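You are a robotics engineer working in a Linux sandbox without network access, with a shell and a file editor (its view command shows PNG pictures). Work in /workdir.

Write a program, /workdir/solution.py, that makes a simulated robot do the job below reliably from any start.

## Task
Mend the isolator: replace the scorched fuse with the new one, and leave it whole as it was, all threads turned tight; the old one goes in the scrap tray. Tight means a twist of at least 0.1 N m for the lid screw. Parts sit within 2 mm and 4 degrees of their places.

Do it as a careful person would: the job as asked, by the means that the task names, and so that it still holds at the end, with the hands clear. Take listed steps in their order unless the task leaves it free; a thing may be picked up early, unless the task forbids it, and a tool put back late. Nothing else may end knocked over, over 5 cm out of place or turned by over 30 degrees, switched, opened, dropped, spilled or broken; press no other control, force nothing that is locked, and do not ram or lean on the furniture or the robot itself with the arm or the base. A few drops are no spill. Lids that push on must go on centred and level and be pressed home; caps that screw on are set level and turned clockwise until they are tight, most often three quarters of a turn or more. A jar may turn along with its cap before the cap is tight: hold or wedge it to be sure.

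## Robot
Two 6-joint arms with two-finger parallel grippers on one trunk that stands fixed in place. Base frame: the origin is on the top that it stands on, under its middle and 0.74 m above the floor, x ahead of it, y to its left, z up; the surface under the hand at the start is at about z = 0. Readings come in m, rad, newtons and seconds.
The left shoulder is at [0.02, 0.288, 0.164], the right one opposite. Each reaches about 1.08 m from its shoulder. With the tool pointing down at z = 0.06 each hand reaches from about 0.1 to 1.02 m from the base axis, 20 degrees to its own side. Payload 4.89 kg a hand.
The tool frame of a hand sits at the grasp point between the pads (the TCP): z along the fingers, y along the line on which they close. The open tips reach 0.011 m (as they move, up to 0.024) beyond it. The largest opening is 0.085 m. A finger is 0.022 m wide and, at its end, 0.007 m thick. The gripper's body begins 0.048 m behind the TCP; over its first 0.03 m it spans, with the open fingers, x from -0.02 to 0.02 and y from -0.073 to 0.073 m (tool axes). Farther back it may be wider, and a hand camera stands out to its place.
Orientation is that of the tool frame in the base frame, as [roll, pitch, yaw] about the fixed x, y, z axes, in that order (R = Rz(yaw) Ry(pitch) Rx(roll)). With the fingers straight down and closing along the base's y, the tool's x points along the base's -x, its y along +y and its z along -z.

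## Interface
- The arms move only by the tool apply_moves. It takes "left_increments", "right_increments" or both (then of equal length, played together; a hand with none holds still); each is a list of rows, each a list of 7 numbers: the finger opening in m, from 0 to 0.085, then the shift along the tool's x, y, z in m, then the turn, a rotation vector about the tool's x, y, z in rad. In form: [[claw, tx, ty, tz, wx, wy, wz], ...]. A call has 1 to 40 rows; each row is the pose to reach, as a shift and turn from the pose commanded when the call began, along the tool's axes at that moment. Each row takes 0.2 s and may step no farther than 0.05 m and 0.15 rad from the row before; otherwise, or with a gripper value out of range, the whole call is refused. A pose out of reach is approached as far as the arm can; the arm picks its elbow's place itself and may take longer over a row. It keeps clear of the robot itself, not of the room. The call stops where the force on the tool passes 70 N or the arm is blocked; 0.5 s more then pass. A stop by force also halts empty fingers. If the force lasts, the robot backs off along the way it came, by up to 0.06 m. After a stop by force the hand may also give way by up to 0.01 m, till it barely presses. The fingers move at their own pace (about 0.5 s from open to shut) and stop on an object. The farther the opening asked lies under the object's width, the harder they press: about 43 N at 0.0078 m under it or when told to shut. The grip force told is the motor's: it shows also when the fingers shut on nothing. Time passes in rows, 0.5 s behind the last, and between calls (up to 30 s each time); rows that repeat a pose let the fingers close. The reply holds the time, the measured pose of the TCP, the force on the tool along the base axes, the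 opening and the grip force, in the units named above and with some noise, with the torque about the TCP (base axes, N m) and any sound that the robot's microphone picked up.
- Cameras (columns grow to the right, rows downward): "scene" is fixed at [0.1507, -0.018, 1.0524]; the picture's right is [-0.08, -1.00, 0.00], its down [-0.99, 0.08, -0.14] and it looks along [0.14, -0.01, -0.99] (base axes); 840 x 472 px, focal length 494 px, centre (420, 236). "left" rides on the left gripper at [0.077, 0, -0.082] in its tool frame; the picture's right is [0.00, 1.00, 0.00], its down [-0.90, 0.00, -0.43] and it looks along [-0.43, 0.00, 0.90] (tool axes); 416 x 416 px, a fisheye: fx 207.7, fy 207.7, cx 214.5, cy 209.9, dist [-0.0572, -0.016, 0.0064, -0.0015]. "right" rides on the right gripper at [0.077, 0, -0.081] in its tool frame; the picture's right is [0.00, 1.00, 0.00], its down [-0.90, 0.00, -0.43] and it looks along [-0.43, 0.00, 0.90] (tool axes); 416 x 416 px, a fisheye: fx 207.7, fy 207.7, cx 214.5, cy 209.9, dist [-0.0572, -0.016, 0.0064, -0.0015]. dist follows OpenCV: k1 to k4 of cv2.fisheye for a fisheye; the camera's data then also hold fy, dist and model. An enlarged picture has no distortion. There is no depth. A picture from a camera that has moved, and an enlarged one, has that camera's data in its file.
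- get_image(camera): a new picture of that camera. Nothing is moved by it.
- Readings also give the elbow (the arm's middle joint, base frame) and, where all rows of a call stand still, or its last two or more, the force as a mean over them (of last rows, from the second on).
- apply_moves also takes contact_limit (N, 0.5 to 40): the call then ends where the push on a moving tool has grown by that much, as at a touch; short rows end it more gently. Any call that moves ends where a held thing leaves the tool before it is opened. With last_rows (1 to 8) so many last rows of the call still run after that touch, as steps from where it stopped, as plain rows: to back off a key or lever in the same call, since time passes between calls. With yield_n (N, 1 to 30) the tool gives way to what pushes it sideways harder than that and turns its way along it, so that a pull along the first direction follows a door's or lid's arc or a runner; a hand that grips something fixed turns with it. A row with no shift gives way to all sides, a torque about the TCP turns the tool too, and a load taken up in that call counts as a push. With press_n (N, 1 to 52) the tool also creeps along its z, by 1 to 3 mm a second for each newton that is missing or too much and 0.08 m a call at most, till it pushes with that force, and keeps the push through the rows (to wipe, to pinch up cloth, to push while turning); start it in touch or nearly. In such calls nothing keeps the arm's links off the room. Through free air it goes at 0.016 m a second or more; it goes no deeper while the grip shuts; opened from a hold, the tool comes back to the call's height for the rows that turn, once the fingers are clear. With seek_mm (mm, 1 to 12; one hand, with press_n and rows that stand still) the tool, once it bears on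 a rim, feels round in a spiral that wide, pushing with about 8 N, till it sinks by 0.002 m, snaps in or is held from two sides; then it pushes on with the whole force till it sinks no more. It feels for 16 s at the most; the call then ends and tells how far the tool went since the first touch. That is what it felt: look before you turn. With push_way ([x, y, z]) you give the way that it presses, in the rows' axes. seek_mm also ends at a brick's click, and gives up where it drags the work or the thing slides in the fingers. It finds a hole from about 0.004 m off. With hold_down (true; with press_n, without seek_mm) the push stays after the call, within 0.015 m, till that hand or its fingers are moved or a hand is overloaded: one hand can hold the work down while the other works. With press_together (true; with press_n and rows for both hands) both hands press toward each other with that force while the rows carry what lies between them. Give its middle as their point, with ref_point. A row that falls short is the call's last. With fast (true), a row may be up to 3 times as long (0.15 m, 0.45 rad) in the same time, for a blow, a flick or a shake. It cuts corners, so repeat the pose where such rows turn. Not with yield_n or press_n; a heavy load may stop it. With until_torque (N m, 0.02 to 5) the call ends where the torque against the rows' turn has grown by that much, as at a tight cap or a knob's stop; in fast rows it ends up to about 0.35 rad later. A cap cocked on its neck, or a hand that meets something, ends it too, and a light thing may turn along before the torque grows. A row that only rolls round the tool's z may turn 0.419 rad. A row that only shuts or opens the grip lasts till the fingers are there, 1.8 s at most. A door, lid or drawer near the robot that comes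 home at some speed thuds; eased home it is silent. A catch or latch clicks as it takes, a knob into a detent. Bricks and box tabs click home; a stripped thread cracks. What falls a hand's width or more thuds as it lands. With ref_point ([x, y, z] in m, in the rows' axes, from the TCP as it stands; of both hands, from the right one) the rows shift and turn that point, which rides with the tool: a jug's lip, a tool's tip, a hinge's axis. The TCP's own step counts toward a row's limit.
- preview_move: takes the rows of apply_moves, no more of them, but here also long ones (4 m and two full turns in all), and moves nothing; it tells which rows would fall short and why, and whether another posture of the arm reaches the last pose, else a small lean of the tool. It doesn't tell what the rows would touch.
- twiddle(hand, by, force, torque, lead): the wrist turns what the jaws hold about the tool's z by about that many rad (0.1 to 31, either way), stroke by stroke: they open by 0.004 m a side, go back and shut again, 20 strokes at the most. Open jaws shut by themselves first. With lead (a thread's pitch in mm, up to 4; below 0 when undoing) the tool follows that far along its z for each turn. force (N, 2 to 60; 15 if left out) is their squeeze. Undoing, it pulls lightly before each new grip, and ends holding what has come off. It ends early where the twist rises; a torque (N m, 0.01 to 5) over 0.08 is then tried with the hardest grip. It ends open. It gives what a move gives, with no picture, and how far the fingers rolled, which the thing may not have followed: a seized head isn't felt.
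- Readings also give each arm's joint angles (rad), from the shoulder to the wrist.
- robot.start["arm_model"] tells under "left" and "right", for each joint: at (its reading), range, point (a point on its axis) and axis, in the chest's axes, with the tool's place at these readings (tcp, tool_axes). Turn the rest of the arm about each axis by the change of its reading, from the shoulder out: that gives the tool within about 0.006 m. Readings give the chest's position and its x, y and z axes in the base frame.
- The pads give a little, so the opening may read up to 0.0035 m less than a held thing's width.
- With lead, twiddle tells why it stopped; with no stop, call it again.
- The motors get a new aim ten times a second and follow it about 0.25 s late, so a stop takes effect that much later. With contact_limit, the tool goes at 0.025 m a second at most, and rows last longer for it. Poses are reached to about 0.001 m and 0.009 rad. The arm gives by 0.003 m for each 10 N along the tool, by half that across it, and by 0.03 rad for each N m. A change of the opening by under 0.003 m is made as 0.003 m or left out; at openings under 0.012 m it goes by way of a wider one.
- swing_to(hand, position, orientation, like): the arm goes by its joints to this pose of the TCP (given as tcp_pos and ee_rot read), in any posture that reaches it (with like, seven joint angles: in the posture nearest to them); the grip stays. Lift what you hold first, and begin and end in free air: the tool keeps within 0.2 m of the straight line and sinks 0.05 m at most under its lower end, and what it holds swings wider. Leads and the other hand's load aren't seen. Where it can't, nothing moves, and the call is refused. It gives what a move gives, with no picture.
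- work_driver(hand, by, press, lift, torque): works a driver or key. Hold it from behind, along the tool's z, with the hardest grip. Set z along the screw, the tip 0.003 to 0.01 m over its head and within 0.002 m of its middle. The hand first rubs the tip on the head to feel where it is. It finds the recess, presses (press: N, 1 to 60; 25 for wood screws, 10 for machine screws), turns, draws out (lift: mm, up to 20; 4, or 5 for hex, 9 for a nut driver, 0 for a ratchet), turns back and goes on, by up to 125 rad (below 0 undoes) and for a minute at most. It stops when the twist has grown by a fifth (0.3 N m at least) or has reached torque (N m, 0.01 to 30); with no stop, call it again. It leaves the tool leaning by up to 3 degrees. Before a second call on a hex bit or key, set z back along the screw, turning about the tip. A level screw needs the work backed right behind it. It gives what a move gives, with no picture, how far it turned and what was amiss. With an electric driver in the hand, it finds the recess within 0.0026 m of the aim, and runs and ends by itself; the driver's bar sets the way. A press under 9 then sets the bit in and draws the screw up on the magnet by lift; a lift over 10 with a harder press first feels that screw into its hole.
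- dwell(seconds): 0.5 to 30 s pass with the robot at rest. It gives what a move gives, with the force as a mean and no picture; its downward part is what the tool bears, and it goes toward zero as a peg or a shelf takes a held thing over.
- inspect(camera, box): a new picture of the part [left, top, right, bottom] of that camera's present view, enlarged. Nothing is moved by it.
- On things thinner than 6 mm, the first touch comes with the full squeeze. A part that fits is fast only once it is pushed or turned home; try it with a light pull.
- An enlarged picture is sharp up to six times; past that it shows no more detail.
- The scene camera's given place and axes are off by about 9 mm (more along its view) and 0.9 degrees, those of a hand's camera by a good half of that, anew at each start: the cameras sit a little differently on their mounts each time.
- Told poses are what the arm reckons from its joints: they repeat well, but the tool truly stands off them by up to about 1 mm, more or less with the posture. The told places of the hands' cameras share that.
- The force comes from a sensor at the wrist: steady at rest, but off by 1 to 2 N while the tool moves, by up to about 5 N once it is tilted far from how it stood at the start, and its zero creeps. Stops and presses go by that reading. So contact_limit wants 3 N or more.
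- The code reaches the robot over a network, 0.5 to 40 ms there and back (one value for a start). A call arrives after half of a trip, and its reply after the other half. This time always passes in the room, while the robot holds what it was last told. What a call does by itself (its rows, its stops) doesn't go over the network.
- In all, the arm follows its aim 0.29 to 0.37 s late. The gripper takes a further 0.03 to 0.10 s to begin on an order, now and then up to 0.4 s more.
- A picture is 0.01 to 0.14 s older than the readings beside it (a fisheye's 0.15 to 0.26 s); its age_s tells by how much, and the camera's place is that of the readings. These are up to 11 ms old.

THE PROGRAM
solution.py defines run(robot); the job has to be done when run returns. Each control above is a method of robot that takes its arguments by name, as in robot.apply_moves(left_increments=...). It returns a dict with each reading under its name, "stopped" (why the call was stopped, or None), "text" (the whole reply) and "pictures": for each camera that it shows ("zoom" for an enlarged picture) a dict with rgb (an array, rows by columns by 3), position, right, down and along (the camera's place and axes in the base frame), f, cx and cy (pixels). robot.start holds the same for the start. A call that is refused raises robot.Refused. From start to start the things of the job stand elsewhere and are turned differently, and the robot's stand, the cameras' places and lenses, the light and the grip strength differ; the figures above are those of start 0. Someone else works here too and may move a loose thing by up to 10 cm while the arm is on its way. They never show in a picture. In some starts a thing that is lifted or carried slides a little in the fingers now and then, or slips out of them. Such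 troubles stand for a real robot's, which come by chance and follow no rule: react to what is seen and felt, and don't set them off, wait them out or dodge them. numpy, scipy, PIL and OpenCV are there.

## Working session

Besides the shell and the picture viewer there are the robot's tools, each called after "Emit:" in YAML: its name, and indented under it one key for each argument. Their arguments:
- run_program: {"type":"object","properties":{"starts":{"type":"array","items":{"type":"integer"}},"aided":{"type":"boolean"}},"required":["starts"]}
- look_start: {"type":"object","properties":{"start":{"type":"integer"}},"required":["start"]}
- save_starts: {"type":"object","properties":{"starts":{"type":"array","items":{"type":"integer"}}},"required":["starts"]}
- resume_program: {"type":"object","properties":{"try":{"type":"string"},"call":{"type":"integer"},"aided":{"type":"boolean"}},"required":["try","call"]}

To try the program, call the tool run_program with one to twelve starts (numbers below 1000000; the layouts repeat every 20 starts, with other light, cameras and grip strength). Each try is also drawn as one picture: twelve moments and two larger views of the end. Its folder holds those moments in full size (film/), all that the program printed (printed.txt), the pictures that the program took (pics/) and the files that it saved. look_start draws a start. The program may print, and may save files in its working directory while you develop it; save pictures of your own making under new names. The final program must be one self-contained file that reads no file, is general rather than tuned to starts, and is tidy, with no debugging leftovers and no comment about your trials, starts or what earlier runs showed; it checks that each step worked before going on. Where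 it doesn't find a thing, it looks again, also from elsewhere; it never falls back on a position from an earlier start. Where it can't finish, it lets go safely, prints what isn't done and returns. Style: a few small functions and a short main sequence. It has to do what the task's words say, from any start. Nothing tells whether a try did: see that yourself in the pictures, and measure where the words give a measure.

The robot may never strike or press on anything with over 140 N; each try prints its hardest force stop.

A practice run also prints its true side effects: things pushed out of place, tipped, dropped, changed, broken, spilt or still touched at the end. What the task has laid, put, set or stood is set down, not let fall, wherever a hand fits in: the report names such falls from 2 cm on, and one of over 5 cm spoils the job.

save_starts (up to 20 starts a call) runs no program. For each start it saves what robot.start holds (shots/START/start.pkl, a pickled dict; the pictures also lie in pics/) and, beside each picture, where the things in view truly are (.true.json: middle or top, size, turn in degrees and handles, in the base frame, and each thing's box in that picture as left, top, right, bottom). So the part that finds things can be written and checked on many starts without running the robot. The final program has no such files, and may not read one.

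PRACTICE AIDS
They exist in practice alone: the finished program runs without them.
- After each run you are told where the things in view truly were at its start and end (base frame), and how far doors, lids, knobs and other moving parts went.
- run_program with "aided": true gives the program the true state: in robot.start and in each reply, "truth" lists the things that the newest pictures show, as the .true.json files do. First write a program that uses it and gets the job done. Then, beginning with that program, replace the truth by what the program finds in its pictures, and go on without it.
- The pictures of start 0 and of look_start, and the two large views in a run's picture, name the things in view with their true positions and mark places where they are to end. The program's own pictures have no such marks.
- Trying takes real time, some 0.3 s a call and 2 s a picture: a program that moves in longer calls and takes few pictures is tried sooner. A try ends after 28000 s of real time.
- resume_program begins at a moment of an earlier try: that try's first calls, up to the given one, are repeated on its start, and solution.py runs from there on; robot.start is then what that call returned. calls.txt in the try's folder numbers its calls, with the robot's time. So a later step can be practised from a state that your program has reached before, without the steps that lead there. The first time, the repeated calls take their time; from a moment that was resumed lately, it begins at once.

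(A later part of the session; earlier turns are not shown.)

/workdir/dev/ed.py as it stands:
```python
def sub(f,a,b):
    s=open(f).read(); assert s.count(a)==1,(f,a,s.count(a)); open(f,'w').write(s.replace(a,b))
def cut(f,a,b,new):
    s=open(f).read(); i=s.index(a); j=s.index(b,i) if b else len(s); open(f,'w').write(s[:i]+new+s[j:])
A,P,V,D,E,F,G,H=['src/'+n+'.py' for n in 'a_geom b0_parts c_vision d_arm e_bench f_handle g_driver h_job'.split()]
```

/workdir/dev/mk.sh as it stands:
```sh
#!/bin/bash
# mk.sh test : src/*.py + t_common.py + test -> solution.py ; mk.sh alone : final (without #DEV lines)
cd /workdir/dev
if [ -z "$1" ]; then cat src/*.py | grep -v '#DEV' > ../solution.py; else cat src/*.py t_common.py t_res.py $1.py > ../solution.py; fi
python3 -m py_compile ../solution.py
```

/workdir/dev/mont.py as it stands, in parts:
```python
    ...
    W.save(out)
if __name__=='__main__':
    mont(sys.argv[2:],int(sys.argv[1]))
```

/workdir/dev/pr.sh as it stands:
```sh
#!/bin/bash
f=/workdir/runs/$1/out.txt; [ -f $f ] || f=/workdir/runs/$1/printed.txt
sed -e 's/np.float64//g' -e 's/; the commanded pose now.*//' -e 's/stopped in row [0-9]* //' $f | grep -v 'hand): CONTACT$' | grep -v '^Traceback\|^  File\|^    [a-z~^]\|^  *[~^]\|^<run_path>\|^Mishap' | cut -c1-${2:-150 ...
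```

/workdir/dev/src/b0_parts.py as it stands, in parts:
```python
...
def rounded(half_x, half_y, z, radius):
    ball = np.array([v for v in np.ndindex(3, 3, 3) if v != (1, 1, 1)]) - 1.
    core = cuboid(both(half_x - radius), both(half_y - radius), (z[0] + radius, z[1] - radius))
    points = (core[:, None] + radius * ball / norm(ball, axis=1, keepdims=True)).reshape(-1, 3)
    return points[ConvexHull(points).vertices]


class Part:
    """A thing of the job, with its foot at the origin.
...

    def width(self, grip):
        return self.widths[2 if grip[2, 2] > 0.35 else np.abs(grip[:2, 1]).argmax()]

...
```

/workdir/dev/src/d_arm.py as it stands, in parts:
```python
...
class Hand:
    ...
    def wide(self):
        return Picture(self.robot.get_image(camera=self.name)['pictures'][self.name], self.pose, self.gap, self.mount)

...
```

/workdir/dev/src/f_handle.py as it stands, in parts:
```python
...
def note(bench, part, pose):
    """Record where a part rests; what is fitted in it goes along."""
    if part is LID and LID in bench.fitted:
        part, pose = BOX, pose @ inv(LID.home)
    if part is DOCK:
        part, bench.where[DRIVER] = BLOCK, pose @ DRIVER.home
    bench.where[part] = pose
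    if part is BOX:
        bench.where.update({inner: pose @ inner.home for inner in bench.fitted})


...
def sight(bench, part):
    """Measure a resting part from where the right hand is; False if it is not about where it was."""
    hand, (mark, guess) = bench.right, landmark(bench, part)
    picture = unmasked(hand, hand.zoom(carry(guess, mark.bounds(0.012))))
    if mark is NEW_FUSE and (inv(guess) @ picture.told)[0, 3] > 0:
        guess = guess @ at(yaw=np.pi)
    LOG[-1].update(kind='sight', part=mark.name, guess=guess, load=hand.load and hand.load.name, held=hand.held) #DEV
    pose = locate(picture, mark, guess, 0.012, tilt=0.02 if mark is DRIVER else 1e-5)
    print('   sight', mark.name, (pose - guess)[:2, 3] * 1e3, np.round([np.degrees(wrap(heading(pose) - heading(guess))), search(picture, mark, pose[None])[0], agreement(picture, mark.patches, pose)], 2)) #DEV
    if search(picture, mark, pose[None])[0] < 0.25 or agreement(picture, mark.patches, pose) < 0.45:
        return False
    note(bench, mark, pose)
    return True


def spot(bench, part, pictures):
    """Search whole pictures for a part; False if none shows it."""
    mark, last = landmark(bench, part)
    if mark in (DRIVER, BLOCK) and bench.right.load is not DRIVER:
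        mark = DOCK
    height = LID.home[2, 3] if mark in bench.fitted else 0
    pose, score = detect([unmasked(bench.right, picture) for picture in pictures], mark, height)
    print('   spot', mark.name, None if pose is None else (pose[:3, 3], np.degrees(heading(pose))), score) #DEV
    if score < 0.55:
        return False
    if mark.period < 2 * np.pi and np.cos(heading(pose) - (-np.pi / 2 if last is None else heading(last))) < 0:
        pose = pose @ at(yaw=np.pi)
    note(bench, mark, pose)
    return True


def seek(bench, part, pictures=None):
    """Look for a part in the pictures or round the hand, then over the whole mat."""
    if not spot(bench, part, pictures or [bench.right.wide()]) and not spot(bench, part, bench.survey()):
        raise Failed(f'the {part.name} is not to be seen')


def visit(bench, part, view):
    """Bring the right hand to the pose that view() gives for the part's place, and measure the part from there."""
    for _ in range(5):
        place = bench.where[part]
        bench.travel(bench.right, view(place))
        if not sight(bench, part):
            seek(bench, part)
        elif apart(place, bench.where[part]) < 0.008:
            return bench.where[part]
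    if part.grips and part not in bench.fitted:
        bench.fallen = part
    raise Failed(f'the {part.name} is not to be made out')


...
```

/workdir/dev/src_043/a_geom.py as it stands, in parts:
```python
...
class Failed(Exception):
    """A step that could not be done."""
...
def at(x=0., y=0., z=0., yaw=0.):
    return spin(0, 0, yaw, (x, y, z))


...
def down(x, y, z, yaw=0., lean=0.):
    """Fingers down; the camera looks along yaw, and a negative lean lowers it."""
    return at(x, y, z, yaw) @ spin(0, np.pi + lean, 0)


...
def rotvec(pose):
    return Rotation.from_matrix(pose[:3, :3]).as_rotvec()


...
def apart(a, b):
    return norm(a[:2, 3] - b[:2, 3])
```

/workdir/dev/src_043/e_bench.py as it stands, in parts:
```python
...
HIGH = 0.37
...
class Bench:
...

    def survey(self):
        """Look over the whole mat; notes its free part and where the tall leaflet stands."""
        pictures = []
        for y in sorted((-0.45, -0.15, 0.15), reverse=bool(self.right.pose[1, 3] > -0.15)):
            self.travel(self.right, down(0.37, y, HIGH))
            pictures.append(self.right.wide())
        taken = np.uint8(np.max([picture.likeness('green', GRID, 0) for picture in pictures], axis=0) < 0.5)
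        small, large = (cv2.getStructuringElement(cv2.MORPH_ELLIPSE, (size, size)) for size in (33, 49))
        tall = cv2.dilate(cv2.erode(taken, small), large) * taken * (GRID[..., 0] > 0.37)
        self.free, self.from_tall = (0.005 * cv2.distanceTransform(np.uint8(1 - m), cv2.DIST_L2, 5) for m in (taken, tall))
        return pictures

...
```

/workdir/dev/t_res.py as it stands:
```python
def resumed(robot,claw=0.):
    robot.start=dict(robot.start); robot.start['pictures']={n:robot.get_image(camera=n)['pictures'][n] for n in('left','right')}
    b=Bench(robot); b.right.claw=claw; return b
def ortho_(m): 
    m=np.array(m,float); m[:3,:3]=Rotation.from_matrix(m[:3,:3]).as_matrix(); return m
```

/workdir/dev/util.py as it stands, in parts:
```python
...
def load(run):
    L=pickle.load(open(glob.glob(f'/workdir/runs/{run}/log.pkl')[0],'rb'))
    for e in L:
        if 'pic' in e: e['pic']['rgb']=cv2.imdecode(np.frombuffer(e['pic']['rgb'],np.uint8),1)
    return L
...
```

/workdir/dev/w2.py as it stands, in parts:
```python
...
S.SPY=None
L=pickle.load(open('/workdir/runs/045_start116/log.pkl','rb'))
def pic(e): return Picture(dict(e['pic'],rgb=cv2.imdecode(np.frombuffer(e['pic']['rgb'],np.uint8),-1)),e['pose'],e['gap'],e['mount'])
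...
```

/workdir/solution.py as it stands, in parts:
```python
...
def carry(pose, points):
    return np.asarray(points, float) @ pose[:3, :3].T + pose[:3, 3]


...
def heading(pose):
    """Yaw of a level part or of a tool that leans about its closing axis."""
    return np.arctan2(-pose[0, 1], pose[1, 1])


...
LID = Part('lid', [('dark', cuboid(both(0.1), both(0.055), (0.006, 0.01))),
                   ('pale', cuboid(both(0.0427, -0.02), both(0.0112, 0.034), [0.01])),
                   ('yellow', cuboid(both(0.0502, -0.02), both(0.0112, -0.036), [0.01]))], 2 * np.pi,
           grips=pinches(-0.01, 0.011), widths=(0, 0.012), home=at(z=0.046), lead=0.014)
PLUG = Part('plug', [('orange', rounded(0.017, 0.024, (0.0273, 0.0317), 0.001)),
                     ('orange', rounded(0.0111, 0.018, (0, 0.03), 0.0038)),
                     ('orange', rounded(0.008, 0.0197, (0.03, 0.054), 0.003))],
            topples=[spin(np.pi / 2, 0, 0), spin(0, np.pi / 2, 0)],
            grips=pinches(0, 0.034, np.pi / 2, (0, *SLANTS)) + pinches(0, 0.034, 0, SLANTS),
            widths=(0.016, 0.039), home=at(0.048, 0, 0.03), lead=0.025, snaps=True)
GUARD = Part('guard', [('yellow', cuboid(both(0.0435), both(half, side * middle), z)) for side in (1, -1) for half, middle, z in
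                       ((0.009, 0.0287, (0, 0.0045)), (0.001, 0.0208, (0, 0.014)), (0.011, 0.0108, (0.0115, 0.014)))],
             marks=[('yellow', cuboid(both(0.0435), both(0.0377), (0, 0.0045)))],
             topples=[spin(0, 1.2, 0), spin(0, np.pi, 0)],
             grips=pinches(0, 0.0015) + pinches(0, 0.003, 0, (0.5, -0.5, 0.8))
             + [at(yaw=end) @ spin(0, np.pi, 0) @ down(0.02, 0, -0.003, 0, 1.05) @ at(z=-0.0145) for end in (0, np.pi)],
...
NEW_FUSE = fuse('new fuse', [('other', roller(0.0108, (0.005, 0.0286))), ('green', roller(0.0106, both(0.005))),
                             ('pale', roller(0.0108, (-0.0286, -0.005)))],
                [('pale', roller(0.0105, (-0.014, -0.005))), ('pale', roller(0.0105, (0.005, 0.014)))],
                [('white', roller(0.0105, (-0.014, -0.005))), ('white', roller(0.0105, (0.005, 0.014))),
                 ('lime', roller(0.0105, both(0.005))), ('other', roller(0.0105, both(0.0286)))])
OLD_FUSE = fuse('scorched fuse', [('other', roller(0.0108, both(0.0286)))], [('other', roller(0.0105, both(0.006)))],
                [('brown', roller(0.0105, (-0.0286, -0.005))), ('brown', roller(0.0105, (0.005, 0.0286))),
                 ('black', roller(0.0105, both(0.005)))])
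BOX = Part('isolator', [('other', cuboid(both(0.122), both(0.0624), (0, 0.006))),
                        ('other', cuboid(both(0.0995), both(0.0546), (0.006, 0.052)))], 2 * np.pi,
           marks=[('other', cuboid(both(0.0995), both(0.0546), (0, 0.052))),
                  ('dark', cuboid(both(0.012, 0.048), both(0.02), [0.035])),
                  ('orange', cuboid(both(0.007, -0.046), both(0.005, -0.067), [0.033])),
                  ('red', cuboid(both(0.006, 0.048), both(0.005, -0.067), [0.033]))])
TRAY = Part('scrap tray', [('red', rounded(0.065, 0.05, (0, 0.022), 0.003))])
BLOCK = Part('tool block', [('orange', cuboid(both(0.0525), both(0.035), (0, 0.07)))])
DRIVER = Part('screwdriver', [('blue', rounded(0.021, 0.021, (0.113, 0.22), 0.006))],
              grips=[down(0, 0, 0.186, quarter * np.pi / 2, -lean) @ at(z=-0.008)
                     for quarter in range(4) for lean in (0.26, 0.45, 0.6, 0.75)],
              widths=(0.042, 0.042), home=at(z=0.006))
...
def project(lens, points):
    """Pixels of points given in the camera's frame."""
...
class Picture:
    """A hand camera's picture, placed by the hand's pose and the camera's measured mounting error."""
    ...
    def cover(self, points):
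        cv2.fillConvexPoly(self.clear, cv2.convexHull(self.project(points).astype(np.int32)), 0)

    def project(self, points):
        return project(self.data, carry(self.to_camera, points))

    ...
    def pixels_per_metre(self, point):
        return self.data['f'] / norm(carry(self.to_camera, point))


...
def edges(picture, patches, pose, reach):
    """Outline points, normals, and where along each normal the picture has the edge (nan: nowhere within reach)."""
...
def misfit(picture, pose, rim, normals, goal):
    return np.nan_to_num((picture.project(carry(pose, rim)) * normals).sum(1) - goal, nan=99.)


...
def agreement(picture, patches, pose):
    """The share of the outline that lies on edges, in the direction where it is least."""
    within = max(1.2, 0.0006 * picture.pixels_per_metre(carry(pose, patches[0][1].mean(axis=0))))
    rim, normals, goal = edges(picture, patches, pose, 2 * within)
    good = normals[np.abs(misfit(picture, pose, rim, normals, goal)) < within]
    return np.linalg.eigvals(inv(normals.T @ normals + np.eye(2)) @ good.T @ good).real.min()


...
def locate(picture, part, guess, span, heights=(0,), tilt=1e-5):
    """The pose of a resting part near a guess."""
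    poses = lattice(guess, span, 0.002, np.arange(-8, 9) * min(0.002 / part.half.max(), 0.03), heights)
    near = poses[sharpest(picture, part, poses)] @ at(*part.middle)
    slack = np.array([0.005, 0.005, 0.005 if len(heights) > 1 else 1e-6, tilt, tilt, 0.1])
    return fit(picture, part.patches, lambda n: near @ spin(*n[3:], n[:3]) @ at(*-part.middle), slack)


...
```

View /workdir/pics/w2.png

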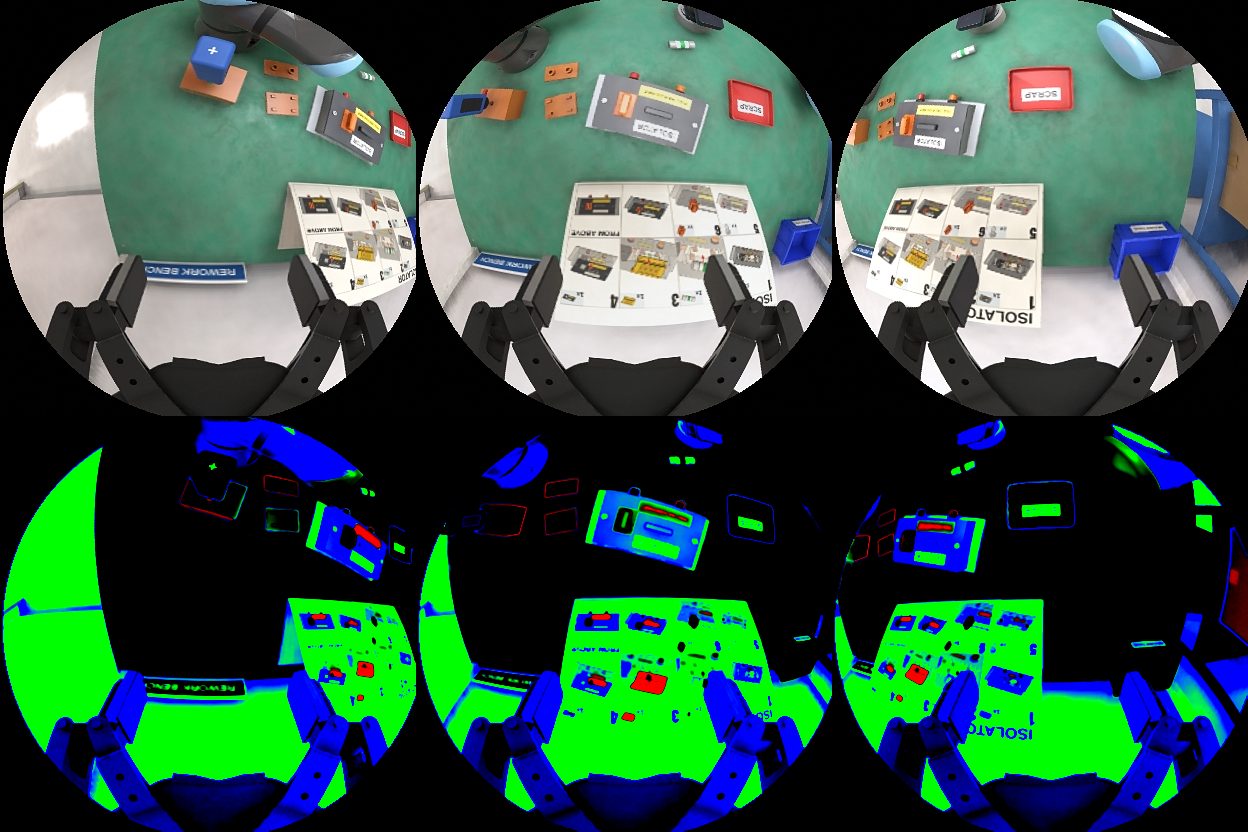

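```bash
cd /workdir/dev; cat > e52.py <<'E'
from ed import *
sub(E,"def survey(self):","def survey(self, shift=0.):")
sub(E,"down(0.37, y, HIGH))\n","down(0.37, y + shift, HIGH))\n")
cut(F,"def seek(","def visit(",'''def seek(bench, part, pictures=None):
    """Look for a part in the pictures or round the hand, then over the whole mat from other places."""
    if not spot(bench, part, pictures or [bench.right.wide()]):
        if not any(spot(bench, part, bench.survey(shift)) for shift in (-0.1, 0.07, 0)):
            raise Failed(f'the {part.name} is not to be seen')


''')
E
PYTHONPATH=. python3 e52.py; ./mk.sh t5
cat > w3.py <<'E'
import re,glob,sys,numpy as np,collections
S=collections.defaultdict(list)
for f in sorted(glob.glob('/workdir/runs/'+sys.argv[1]+'/out.txt')):
    r=f.split('/')[3]
    for l in open(f):
        m=re.match(r'\s+sight ([a-z ]+) \[(.*)\] \[(.*)\]',l)
        if m: S[m[1]].append((*map(float,m[3].split()[1:]),r))
        m=re.match(r'\s+cal .* ([\d.]+)$',l)
        if m: S['cal'].append((-float(m[1]),0,r))
        m=re.match(r'\s+tip \[.*\] ([\d.]+)$',l)
        if m: S['tip'].append((float(m[1]),0,r))
for k,v in S.items():
    print(k,len(v)); print('   score',[(round(a,2),b,r[2:].replace('_start','s')) for a,b,r in sorted(v)[:7]]); print('   agree',[(round(a,2),b,r[2:].replace('_start','s')) for a,b,r in sorted(v,key=lambda t:t[1])[:7]])
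E
python3 w3.py '04[35]*'; cat dry.py | head -70
```

```text
cal 24
   score [(-0.26, 0, '3s2'), (-0.25, 0, '5s118'), (-0.23, 0, '5s101'), (-0.23, 0, '3s4'), (-0.23, 0, '5s112'), (-0.22, 0, '3s13'), (-0.21, 0, '5s119')]
   agree [(-0.19, 0, '3s0'), (-0.16, 0, '3s10'), (-0.14, 0, '3s11'), (-0.22, 0, '3s13'), (-0.18, 0, '3s14'), (-0.19, 0, '3s17'), (-0.17, 0, '3s19')]
lid 296
   score [(0.33, 0.95, '5s116'), (0.34, 0.81, '5s119'), (0.36, 0.82, '5s112'), (0.38, 0.85, '5s119'), (0.38, 0.86, '5s112'), (0.39, 0.72, '5s117'), (0.4, 0.69, '5s117')]
   agree [(0.82, 0.58, '3s5'), (0.8, 0.58, '5s108'), (0.78, 0.6, '3s2'), (0.74, 0.6, '5s102'), (0.79, 0.6, '5s116'), (0.49, 0.63, '3s19'), (0.79, 0.63, '5s117')]
screwdriver 50
   score [(0.71, 0.97, '5s102'), (0.74, 0.97, '3s0'), (0.74, 0.97, '3s11'), (0.74, 0.97, '3s13'), (0.74, 0.97, '3s17'), (0.74, 0.97, '3s19'), (0.74, 0.97, '3s5')]
   agree [(0.77, 0.97, '3s0'), (0.74, 0.97, '3s0'), (0.77, 0.97, '3s10'), (0.78, 0.97, '3s10'), (0.78, 0.97, '3s11'), (0.74, 0.97, '3s11'), (0.81, 0.97, '3s13')]
tip 156
   score [(0.54, 0, '5s109'), (0.56, 0, '3s14'), (0.56, 0, '5s107'), (0.58, 0, '3s10'), (0.58, 0, '5s109'), (0.61, 0, '3s4'), (0.63, 0, '5s107')]
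   agree [(0.79, 0, '3s0'), (0.79, 0, '3s0'), (0.79, 0, '3s0'), (0.79, 0, '3s0'), (0.8, 0, '3s0'), (0.79, 0, '3s0'), (0.73, 0, '3s10')]
tool block 116
   score [(0.59, 0.96, '5s117'), (0.62, 0.96, '5s102'), (0.64, 0.96, '3s13'), (0.64, 0.96, '3s13'), (0.64, 0.96, '3s17'), (0.64, 0.96, '5s102'), (0.64, 0.96, '5s102')]
   agree [(0.77, 0.78, '3s11'), (0.77, 0.79, '3s11'), (0.77, 0.81, '5s116'), (0.75, 0.83, '5s101'), (0.88, 0.84, '5s109'), (0.88, 0.85, '5s109'), (0.84, 0.9, '3s14')]
isolator 132
   score [(0.54, 0.89, '3s5'), (0.56, 0.88, '3s5'), (0.57, 0.89, '3s5'), (0.59, 0.93, '5s107'), (0.67, 0.86, '5s107'), (0.7, 0.79, '5s118'), (0.7, 0.89, '3s5')]
   agree [(0.72, 0.73, '5s118'), (0.72, 0.76, '5s118'), (0.71, 0.77, '5s118'), (0.7, 0.79, '5s118'), (0.73, 0.82, '5s107'), (0.9, 0.83, '3s17'), (0.84, 0.84, '5s115')]
scrap tray 24
   score [(0.72, 0.48, '5s118'), (0.72, 0.51, '3s14'), (0.73, 0.48, '3s10'), (0.74, 0.49, '3s0'), (0.76, 0.47, '5s103'), (0.76, 0.48, '5s102'), (0.77, 0.48, '5s117')]
   agree [(0.78, 0.46, '3s2'), (0.8, 0.46, '5s108'), (0.8, 0.47, '3s11'), (0.76, 0.47, '5s103'), (0.8, 0.47, '5s107'), (0.73, 0.48, '3s10'), (0.8, 0.48, '3s13')]
new fuse 38
   score [(0.1, 0.0, '3s17'), (0.1, 0.0, '3s8'), (0.6, 0.94, '5s112'), (0.8, 0.92, '3s13'), (0.81, 0.79, '3s8'), (0.81, 0.9, '3s2'), (0.81, 0.95, '3s5')]
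   agree [(0.1, 0.0, '3s17'), (0.1, 0.0, '3s8'), (0.96, 0.46, '5s101'), (0.96, 0.52, '5s115'), (0.96, 0.75, '5s116'), (0.98, 0.76, '5s103'), (0.81, 0.79, '3s8')]
guard 27
   score [(0.32, 0.03, '3s13'), (0.59, 0.97, '5s112'), (0.66, 0.98, '3s2'), (0.66, 0.98, '5s108'), (0.67, 0.97, '5s107'), (0.68, 0.96, '5s101'), (0.68, 0.98, '5s115')]
   agree [(0.32, 0.03, '3s13'), (0.81, 0.96, '3s0'), (0.75, 0.96, '3s8'), (0.68, 0.96, '5s101'), (0.77, 0.97, '3s10'), (0.78, 0.97, '3s14'), (0.8, 0.97, '3s17')]
plug 28
   score [(0.1, 0.0, '5s117'), (0.96, 0.97, '5s118'), (0.97, 0.95, '5s107'), (0.99, 0.96, '5s101'), (0.99, 0.98, '3s5'), (1.0, 0.94, '5s108'), (1.0, 0.95, '3s4')]
   agree [(0.1, 0.0, '5s117'), (1.0, 0.94, '5s108'), (1.0, 0.95, '3s4'), (0.97, 0.95, '5s107'), (1.0, 0.95, '5s115'), (1.0, 0.96, '3s0'), (1.0, 0.96, '3s14')]
scorched fuse 1
   score [(1.0, 0.91, '3s4')]
   agree [(1.0, 0.91, '3s4')]
import sys,time
ARGS=sys.argv[1:]
__name__='x'; exec(open('plan.py').read()); exec(open('plan2.py').read().split('for s in')[0].split('\n',1)[1])
def caller(n=6): 
    f=sys._getframe(1); out=[]
    while f: out.append(f.f_code.co_name); f=f.f_back
    return out
WORST=[]; CUR={}
def fplay(self,poses,**o):
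    names=caller(); b=CUR['b']
    poses=[pose for pair in zip([self.pose]+poses,poses) for pose in line(*pair,0.047)]; CUR['rows']+=len(poses)
    ign=() if 'travel' in names else [CUR.get('part'),*( [BOX,*b.fitted] if self is b.left or self.load or CUR.get('part') in b.fitted else [])]+([BLOCK] if self.load is DRIVER or CUR.get('part') is DRIVER else [])+([TRAY] if self.load is OLD_FUSE else [])
    if 'set_way' not in names or 'travel' in names:
      for p in poses:
        c=b.clearance(self,p,ign,moving='travel' in names)
        if c<0.004: WORST.append((round(c*1e3),CUR['step'],[n for n in names if n not in('fplay','slide','caller','touch')][0],why(b,self,p,list(ign)+[self.load])+str(p[:3,3].round(2))))
    if self.load and self.load is not DRIVER: CUR['hi'][self.load.name[:4]]=max(CUR['hi'].get(self.load.name[:4],0),*[int(100*(p@self.hold)[2,3]) for p in poses]); CUR['far'][self.load.name[:4]]=CUR['far'].get(self.load.name[:4],0)+len(poses)*('travel' in names)
    self.pose=poses[-1]; self.stopped=None; self.gap=self.load.width(inv(self.hold)) if self.load else self.claw
    if 'grasp' in names and self.claw==0: self.gap=CUR['part'].width(inv(b.where[CUR['part']])@self.pose)
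    up=[n for n in names if n not in('fplay','slide','caller','touch')][0]
    if 'contact_limit' in o:
        if up=='hold_down': self.pose=raised(self.pose,0.012); self.stopped='x'
        if up=='find_tip': self.pose=raised(self.pose,0.01); self.stopped='x'
        if up=='lift' and CUR['part'] in(PLUG,OLD_FUSE) and CUR['part'] in b.fitted: self.pose=raised(self.pose,-0.018); self.stopped='x'
        if up=='lower' and o['contact_limit']==4: self.pose=raised(self.pose,0.008); self.stopped='x'
    if 'press_n' in o or up=='set_way': self.heard+=' snap click'
    return not self.stopped
Hand.play=fplay; Hand.gauge=lambda s:None; Hand.wide=lambda s:None; Hand.zoom=lambda s,p:type('P',(),dict(cover=lambda *a:0))()
Hand.note_look=lambda s:None; sight=lambda b,p:True; run_screw=lambda *a:True; fit=lambda pic,pa,place,slack,reach=0:place(0*slack)
_grasp=grasp
def grasp(b,part):
    CUR['part']=part; r=_grasp(b,part)
    if part is DRIVER: CUR['dg']=(round(np.degrees(heading(inv(b.right.hold)))),round(float(np.arccos(-b.right.hold[2,2])),2),round(float(b.clearance(b.right,b.right.pose,[DRIVER])),3))
    return r
def job(s,seed=None):
    b,T=layout(s); CUR.update(b=b,rows=0,hi={},far={}); WORST.clear(); b.right.pose=down(0.37,-0.45,HIGH)
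    G=GRID.reshape(-1,3); free=np.min([box_distance(G,tpose(T[n]),np.r_[np.array(T[n]['size'][:2])/2,1]) for n in T if n in('leaflet','fuse rest','screw stand','return tags','blue bin')]+[norm(G[:,:2]-c,axis=1)-0.08 for c in([0.06,-0.42],[0.06,0.42],[0.02,0])]+[T['leaflet']['centre'][0]+0.1-G[:,0],G[:,1]+0.66],axis=0)
    b.free=np.float32(free.reshape(GRID.shape[:2]).clip(0)); note_=''
    if seed is not None:
        rng=np.random.default_rng(seed*100+s); part=[NEW_FUSE,NEW_FUSE,TRAY,BLOCK,BOX][seed%5]
        for _ in range(200):
            a=rng.random()*6.3; d=0.04+0.06*rng.random(); pl=at(d*np.cos(a),d*np.sin(a))@b.where[part]
            pts=carry(pl,np.array([(x,y,0) for x in np.linspace(-1,1,7) for y in np.linspace(-1,1,5)])*part.half)
            if b.on_map(b.free,pts).min()>0.02 and min(box_distance(pts,b.where[o],o.half+UP).min() for o in(NEW_FUSE,TRAY,BLOCK,BOX) if o is not part)>0.025:
                note(b,DOCK if part is BLOCK else part,pl); note_=f'{part.name} {pl[:2,3]}'; break
    res='ok'; t=time.time()
    try:
        for name,step,*a in STEPS[1:]: CUR['step']=name[:18]; step(b,*a)
        b.travel(b.right,REST['right'])
    except Failed as e:
        res=f'FAIL {CUR["step"]}: {e}'; tb=e.__traceback__; fs=[]
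        while tb: fs.append(tb.tb_frame); tb=tb.tb_next
        res+=str([f.f_code.co_name for f in fs[2:]]); v=fs[-1].f_locals
        if fs[-1].f_code.co_name=='travel' and v['way'].rows:
            v=dict(v,rows=v['way'].rows); h=v['hand']; cs=[b.clearance(h,p,moving=True) for p in v['rows']]; k=int(np.argmin(cs)); res+=f" {h.name} {h.pose[:3,3]} {v['goal'][:3,3]} {k}/{len(cs)} {cs[k]:.3f} {why(b,h,v['rows'][k],[h.load])}"

    w={}
    for c,*k in sorted(WORST,reverse=True): w[tuple(k[:2])]=(c,k[2])
    print(s,note_,res,CUR['dg'],max(CUR['hi'].values()),CUR['rows'],f'{time.time()-t:.0f}s',sorted([(v[0],k[0],k[1],v[1]) for k,v in w.items()])[:3],flush=True)
if ARGS:
  for seed in ([None] if len(ARGS)<2 else eval(ARGS[1])):
    for s in eval(ARGS[0]): job(s,seed)
```

```bash
cd /workdir/dev; cat > w4.py <<'E'
import pickle,sys,numpy as np,cv2
sys.path.insert(0,'/workdir')
import solution as S
from solution import *
S.SPY=None
PARTS={p.name:p for p in (LID,PLUG,GUARD,NEW_FUSE,OLD_FUSE,BOX,TRAY,BLOCK,DRIVER)}
def pic(e): return Picture(dict(e['pic'],rgb=cv2.imdecode(np.frombuffer(e['pic']['rgb'],np.uint8),-1)),e['pose'],e['gap'],e['mount'])
def prep(e):
    p=pic(e)
    if e.get('load'):
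        for _,pts in PARTS[e['load']].patches: p.cover(carry(e['held'],1.1*pts-0.1*pts.mean(axis=0)))
    return p
def draw(p,part,pose,size=420):
    im=(p.data['rgb'][...,::-1]*(0.6+0.4*p.clear[...,None])).astype(np.uint8).copy()
    within=max(1.2,0.0006*p.pixels_per_metre(pose[:3,3])); rim,n,g=edges(p,part.patches,pose,2*within); ok=np.abs(misfit(p,pose,rim,n,g))<within
    for q,o in zip(p.project(carry(pose,rim)),ok): cv2.circle(im,tuple(int(round(v)) for v in q),1,(0,255,255) if o else (255,0,0),-1)
    return cv2.resize(im,(size,size),interpolation=cv2.INTER_AREA)
if __name__=='__main__':
    out=[]
    for r,n in (('043_start2','scrap tray'),('045_start108','scrap tray'),('045_start117','scrap tray'),('045_start101','new fuse'),('045_start115','new fuse'),('045_start116','new fuse')):
        e=[e for e in pickle.load(open(f'/workdir/runs/{r}/log.pkl','rb')) if e.get('kind')=='sight' and e['part']==n][0]
        p=prep(e); pose=locate(p,PARTS[n],e['guess'],0.012); print(r,n,pose[:3,3],np.degrees(heading(pose)),agreement(p,PARTS[n].patches,pose),[(t['centre'],t['yaw'],t['size']) for t in e['truth'] if t['name']==n]); out.append(draw(p,PARTS[n],pose))
    cv2.imwrite('/workdir/pics/w4.png',np.vstack([np.hstack(out[:3]),np.hstack(out[3:])]))
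E
python3 w4.py
```

```text
043_start2 scrap tray [0.3212 0.1356 0.    ] -87.8066540208875 0.4625441306980651 [([0.32, 0.135, 0.011], -88.0, [0.13, 0.1, 0.022])]
045_start108 scrap tray [0.3701 0.0849 0.    ] -88.19694907437736 0.45867488809375134 [([0.37, 0.085, 0.011], -88.0, [0.13, 0.1, 0.022])]
045_start117 scrap tray [0.4074 0.0221 0.    ] -175.56701351327564 0.4783562866548212 [([0.407, 0.022, 0.011], -176.0, [0.13, 0.1, 0.022])]
045_start101 new fuse [ 0.4509 -0.233   0.    ] 30.34950838436294 0.46129156351437167 [([0.45, -0.232, 0.011], 31.0, [0.058, 0.022, 0.022])]
045_start115 new fuse [ 0.4217 -0.3518 -0.    ] 2.397507610900773 0.5192670594993127 [([0.422, -0.352, 0.011], -177.0, [0.058, 0.022, 0.022])]
045_start116 new fuse [ 0.1017 -0.0413  0.    ] -80.21991988203338 0.7505752624490922 [([0.101, -0.041, 0.011], -80.0, [0.058, 0.022, 0.022])]
```

View /workdir/pics/w4.png

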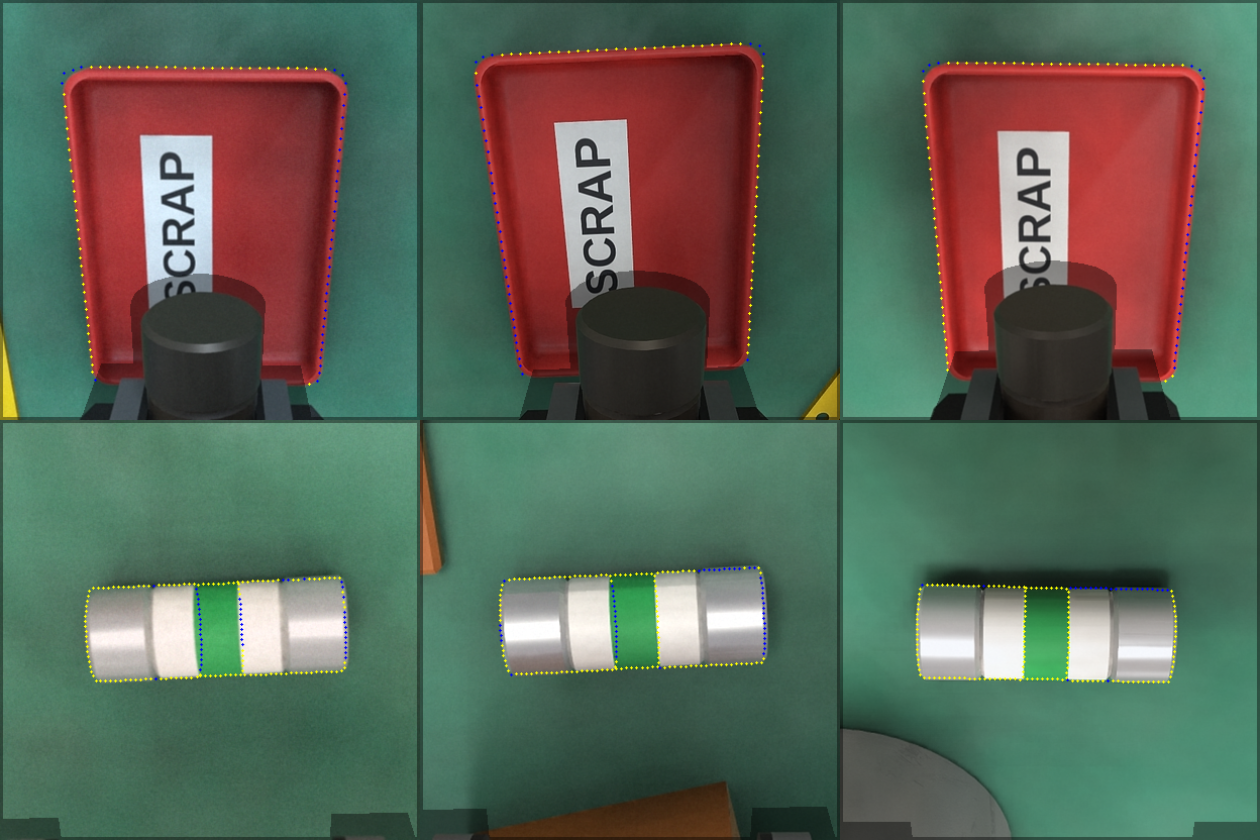

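```bash
cd /workdir/dev; cat > w5.py <<'E'
from w4 import *
import glob
E=[e for f in sorted(glob.glob('/workdir/runs/04[35]*/log.pkl')) for e in pickle.load(open(f,'rb')) if e.get('kind')=='sight' and e['part']=='scrap tray']
P=[prep(e) for e in E]
for hx,hy,r in ((0.065,0.05,0.003),(0.0646,0.0496,0.003),(0.0644,0.0494,0.003),(0.0642,0.0492,0.003),(0.065,0.05,0.006)):
    T=Part('t',[('red',rounded(hx,hy,(0,0.022),r))]); a=[]; d=[]
    for e,p in zip(E,P):
        pose=locate(p,T,e['guess'],0.012); a.append(agreement(p,T.patches,pose))
    print(hx,hy,r,np.sort(a).round(2))
E
python3 w5.py
```

```text
0.065 0.05 0.003 [0.46 0.46 0.47 0.47 0.47 0.48 0.48 0.48 0.48 0.48 0.48 0.48 0.48 0.48 0.48 0.48 0.48 0.49 0.51 0.51 0.53 0.53 0.62 0.82]
0.0646 0.0496 0.003 [0.44 0.45 0.45 0.45 0.46 0.46 0.46 0.47 0.47 0.47 0.47 0.47 0.47 0.48 0.48 0.48 0.48 0.48 0.49 0.49 0.49 0.5  0.5  0.56]
0.0644 0.0494 0.003 [0.44 0.44 0.45 0.45 0.45 0.46 0.46 0.46 0.46 0.46 0.46 0.46 0.47 0.47 0.47 0.47 0.47 0.47 0.47 0.47 0.48 0.48 0.49 0.56]
0.0642 0.0492 0.003 [0.45 0.45 0.45 0.45 0.46 0.46 0.46 0.46 0.46 0.46 0.46 0.46 0.47 0.47 0.47 0.47 0.47 0.47 0.47 0.47 0.47 0.47 0.48 0.49]
0.065 0.05 0.006 [0.43 0.45 0.45 0.45 0.46 0.46 0.46 0.46 0.46 0.46 0.46 0.46 0.47 0.47 0.47 0.47 0.47 0.47 0.48 0.48 0.48 0.48 0.5  0.55]
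```

```bash
cd /workdir/dev; for r in 115 117; do ./pr.sh 045_start$r 170 | sed -n '/== press the plug/,$p' ; done;  ./pr.sh 045_start109 170 | sed -n '/mishap 341/,/== put the guard/p' | head -12
```

```text
== press the plug home 395 647
   sight lid [ 0.0203 -0.0363] [0.02 0.9  0.94]
   sight plug [ 0.0033 -0.3912] [0.02 1.   0.95]
grasp        [406 t668] r p[ 0.2302 -0.0703  0.0582] F[-0.6  0.3  0.7] M[-0.06 -0.04  0.02] gap 0.016
   bias plug [-0.6356  0.45    1.3127] 0.92
   [410 t674] (right hand): the held thing left the tool
!! mishap 410 674 something slipped out of the fingers
!! tight -0.013 [ 0.3431 -0.1426  0.17  ]
   fallen plug 0.04 0.85 [ 0.3189 -0.1155  0.0676] [79.7412 79.2901]
      T [('orange servi', [0.323, -0.089, 0.073], -100.0, 77, None)]
   fallen plug 0.04 0.89 [ 0.3186 -0.1155  0.0677] [80.899  79.9098]
      T [('orange servi', [0.323, -0.089, 0.073], -100.0, 77, None)]
grasp        [435 t736] r p[ 0.3278 -0.0657  0.098 ] F[-0.6 -0.3  0.8] M[ 0.1  -0.08  0.02] gap 0.0403
!! choose 0.001 [ 0.1789 -0.0289  0.055 ]
   gauge plug [ 0.39  0.15  0.47  0.1   0.1  -0.1 ] [-2.5  5.7 -9.8]
   settled [ 0.1984  0.5176 14.2723]
   touched [-0.1402  0.4492 -0.3772] [2.4 1.4 3.7]
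   sight lid [-0.0105 -0.1614] [0.04 0.84 0.94]
!! choose 0.005 [ 0.17  -0.01   0.168]
!! tight 0.005 [ 0.17  -0.01   0.168]
   sight plug [ 1.9184 -3.7076] [-1.74  1.    0.97]
!! choose 0.008 [ 0.1719 -0.0137  0.168 ]
grasp        [458 t780] r p[ 0.1714 -0.0142  0.0577] F[0.2 0.6 0.8] M[-0.09  0.07  0.02] gap 0.016
   bias plug [-0.4332 -0.1377  1.0605] 0.89
   gauge plug [0.77 0.55 0.49 0.49 0.46 0.3 ] [ 0. -0.  0.]
   settled [ 0.2275  0.0492 29.0983]
   touched [0.3584 0.3689 1.4006] [0.5 0.  0.7]
   pressed [0.6036 0.3868 1.3013] [-1.7 -0.9  8.5]
   pushed 20 [0.9508 0.2531 1.0976] [-0.5 -2.  18.9]
   [470 t810] heard: snap
   pushed 32 [ 0.3319 -0.075   0.0997] [-6.7 -3.2 31.5]
The isolator is mended.
== end 474 818
== press the plug home 400 655
!! choose 0.01 [ 0.1839 -0.0713  0.145 ]
   sight lid [-0.8406  0.2699] [0.21 0.89 0.9 ]
   sight plug [0.2502 0.3892] [0.11 1.   0.96]
grasp        [411 t676] r p[ 0.3105 -0.1091  0.0582] F[ 0.1  0.  -0.7] M[-0.01  0.02  0.02] gap 0.0
!! pinch plug 0.0002 0.0299
   sight plug [-8. -8.] [-1.72  0.1   0.  ]
   spot plug (array([ 0.371, -0.172,  0.   ]), (77.0)) 1.0
   sight plug [2.4255 1.142 ] [-1.79  1.    0.97]
grasp        [426 t703] r p[ 0.3734 -0.1714  0.0585] F[-0.3  0.2 -0.7] M[-0.04 -0.03  0.03] gap 0.0161
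   bias plug [-0.3109  0.4587  0.923 ] 0.91
   [429 t706] (right hand): the held thing left the tool
!! mishap 429 706 something slipped out of the fingers
   fallen plug 0.04 0.9 [ 0.3857 -0.1744  0.0166] [70.4225 75.0138]
      T [('orange servi', [0.412, -0.182, 0.023], -105.0, 74, None)]
grasp        [446 t743] r p[ 0.4331 -0.1857  0.051 ] F[-0.5  0.3 -0.7] M[-0.04 -0.03  0.02] gap 0.0161
!! choose 0.002 [ 0.3765 -0.0946  0.0558]
   gauge plug [ 0.5   0.8   0.03  0.17 -0.08  0.54] [ 0.1 -1.2  0. ]
   settled [ 0.5663  0.828  13.4334]
   touched [0.0103 0.2355 0.0503] [-3.2  2.8 -0.2]
!! choose 0.01 [ 0.1831 -0.071   0.145 ]
   sight lid [ 0.2071 -0.0068] [0.01 0.73 0.87]
   sight plug [ 1.6165 -0.66  ] [0.65 1.   0.98]
grasp        [469 t789] r p[ 0.3916 -0.1108  0.0578] F[ 0.4  0.7 -0.5] M[-0.1   0.05  0.02] gap 0.0161
   bias plug [-0.2801  0.3119  0.8455] 0.93
   gauge plug [0.75 0.8  0.78 0.78 0.77 0.55] [-0.1 -0.4  0.3]
   settled [ 0.6943 -0.5236 29.2177]
   touched [ 0.0512 -0.2848  1.5188] [0.5 0.4 0.3]
   pressed [0.2872 0.0037 1.4185] [0.3 0.9 8. ]
   [483 t818] heard: snap
   pushed 20 [-0.0726  0.4033  0.4188] [-3.6 -3.6 20.2]
The isolator is mended.
== end 488 830
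!! mishap 341 543 something slipped out of the fingers
   fallen guard 0.04 0.94 [ 0.4716 -0.0118  0.0007] [-92.3308   0.8649]
      T [('yellow fuse ', [0.472, -0.012, 0.007], -92.0, 0, None)]
grasp        [358 t577] r p[ 0.4724 -0.0124  0.0267] F[ 0.8 -0.9  0.6] M[0.11 0.08 0.02] gap 0.044
   gauge guard [0.02 0.52 0.47 0.49 0.47 0.29] [0.4 1.8 0. ]
   settled [ 0.2633  0.5152 14.0275]
   touched [-0.7367 -0.6848 -0.6725] [ 0.4 -0.9  1.3]
!! choose 0.01 [ 0.3177 -0.1136  0.145 ]
   sight isolator [-0.0688  0.0118] [0.04 0.79 0.85]
   sight guard [-0.685  -0.7339] [0.2  0.77 0.97]
grasp        [380 t610] r p[ 0.4694 -0.0109  0.0247] F[ 1.  -0.7  0.4] M[0.09 0.12 0.01] gap 0.044
   bias guard [0.339  0.5734 0.8004] 0.88
```

```bash
cd /workdir/dev; sed -i 's/for hx,hy,r in .*/for hx,hy,r in ((0.0655,0.0505,0.003),(0.0658,0.0508,0.003),(0.0662,0.0512,0.003)):/' w5.py; python3 w5.py
cat > e53.py <<'E'
from ed import *
sub(F,'''    if mark.period < 2 * np.pi and np.cos(heading(pose) - (-np.pi / 2 if last is None else heading(last))) < 0:
        pose = pose @ at(yaw=np.pi)
    note(bench, mark, pose)
''','''    note(bench, mark, mark.turned_like(pose, at(yaw=-np.pi / 2) if last is None else last))
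''')
sub(F,'''            bench.where[part] = pose
            if near and apart(pose, last) < 0.035:
                return pose
''','''            bench.where[part] = part.turned_like(pose, last)
            if near and apart(pose, last) < 0.035:
                return bench.where[part]
''')
sub(P,'''    def width(self, grip):''','''    def turned_like(self, pose, other):
        """Of the poses that look the same as this one, the one that is turned least from the other."""
        twins = [pose @ at(yaw=yaw) for yaw in np.arange(0, 6, self.period)]
        return min(twins, key=lambda twin: norm(rotvec(inv(other) @ twin)))

    def width(self, grip):''')
sub(F,"agreement(picture, mark.patches, pose) < 0.45:","agreement(picture, mark.patches, pose) < 0.35:")
sub(F,"pose[None])[0] < 0.25 or","pose[None])[0] < 0.2 or")
E
PYTHONPATH=. python3 e53.py
```

```text
0.0655 0.0505 0.003 [0.77 0.77 0.78 0.78 0.78 0.79 0.79 0.79 0.79 0.8  0.81 0.81 0.81 0.81 0.82 0.82 0.82 0.82 0.82 0.83 0.83 0.83 0.84 0.87]
0.0658 0.0508 0.003 [0.43 0.43 0.44 0.45 0.45 0.49 0.51 0.53 0.54 0.54 0.59 0.6  0.65 0.72 0.74 0.77 0.78 0.79 0.79 0.79 0.8  0.81 0.82 0.82]
0.0662 0.0512 0.003 [0.41 0.42 0.43 0.43 0.43 0.43 0.43 0.43 0.43 0.43 0.43 0.44 0.44 0.44 0.44 0.44 0.44 0.44 0.44 0.44 0.45 0.45 0.46 0.46]
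```

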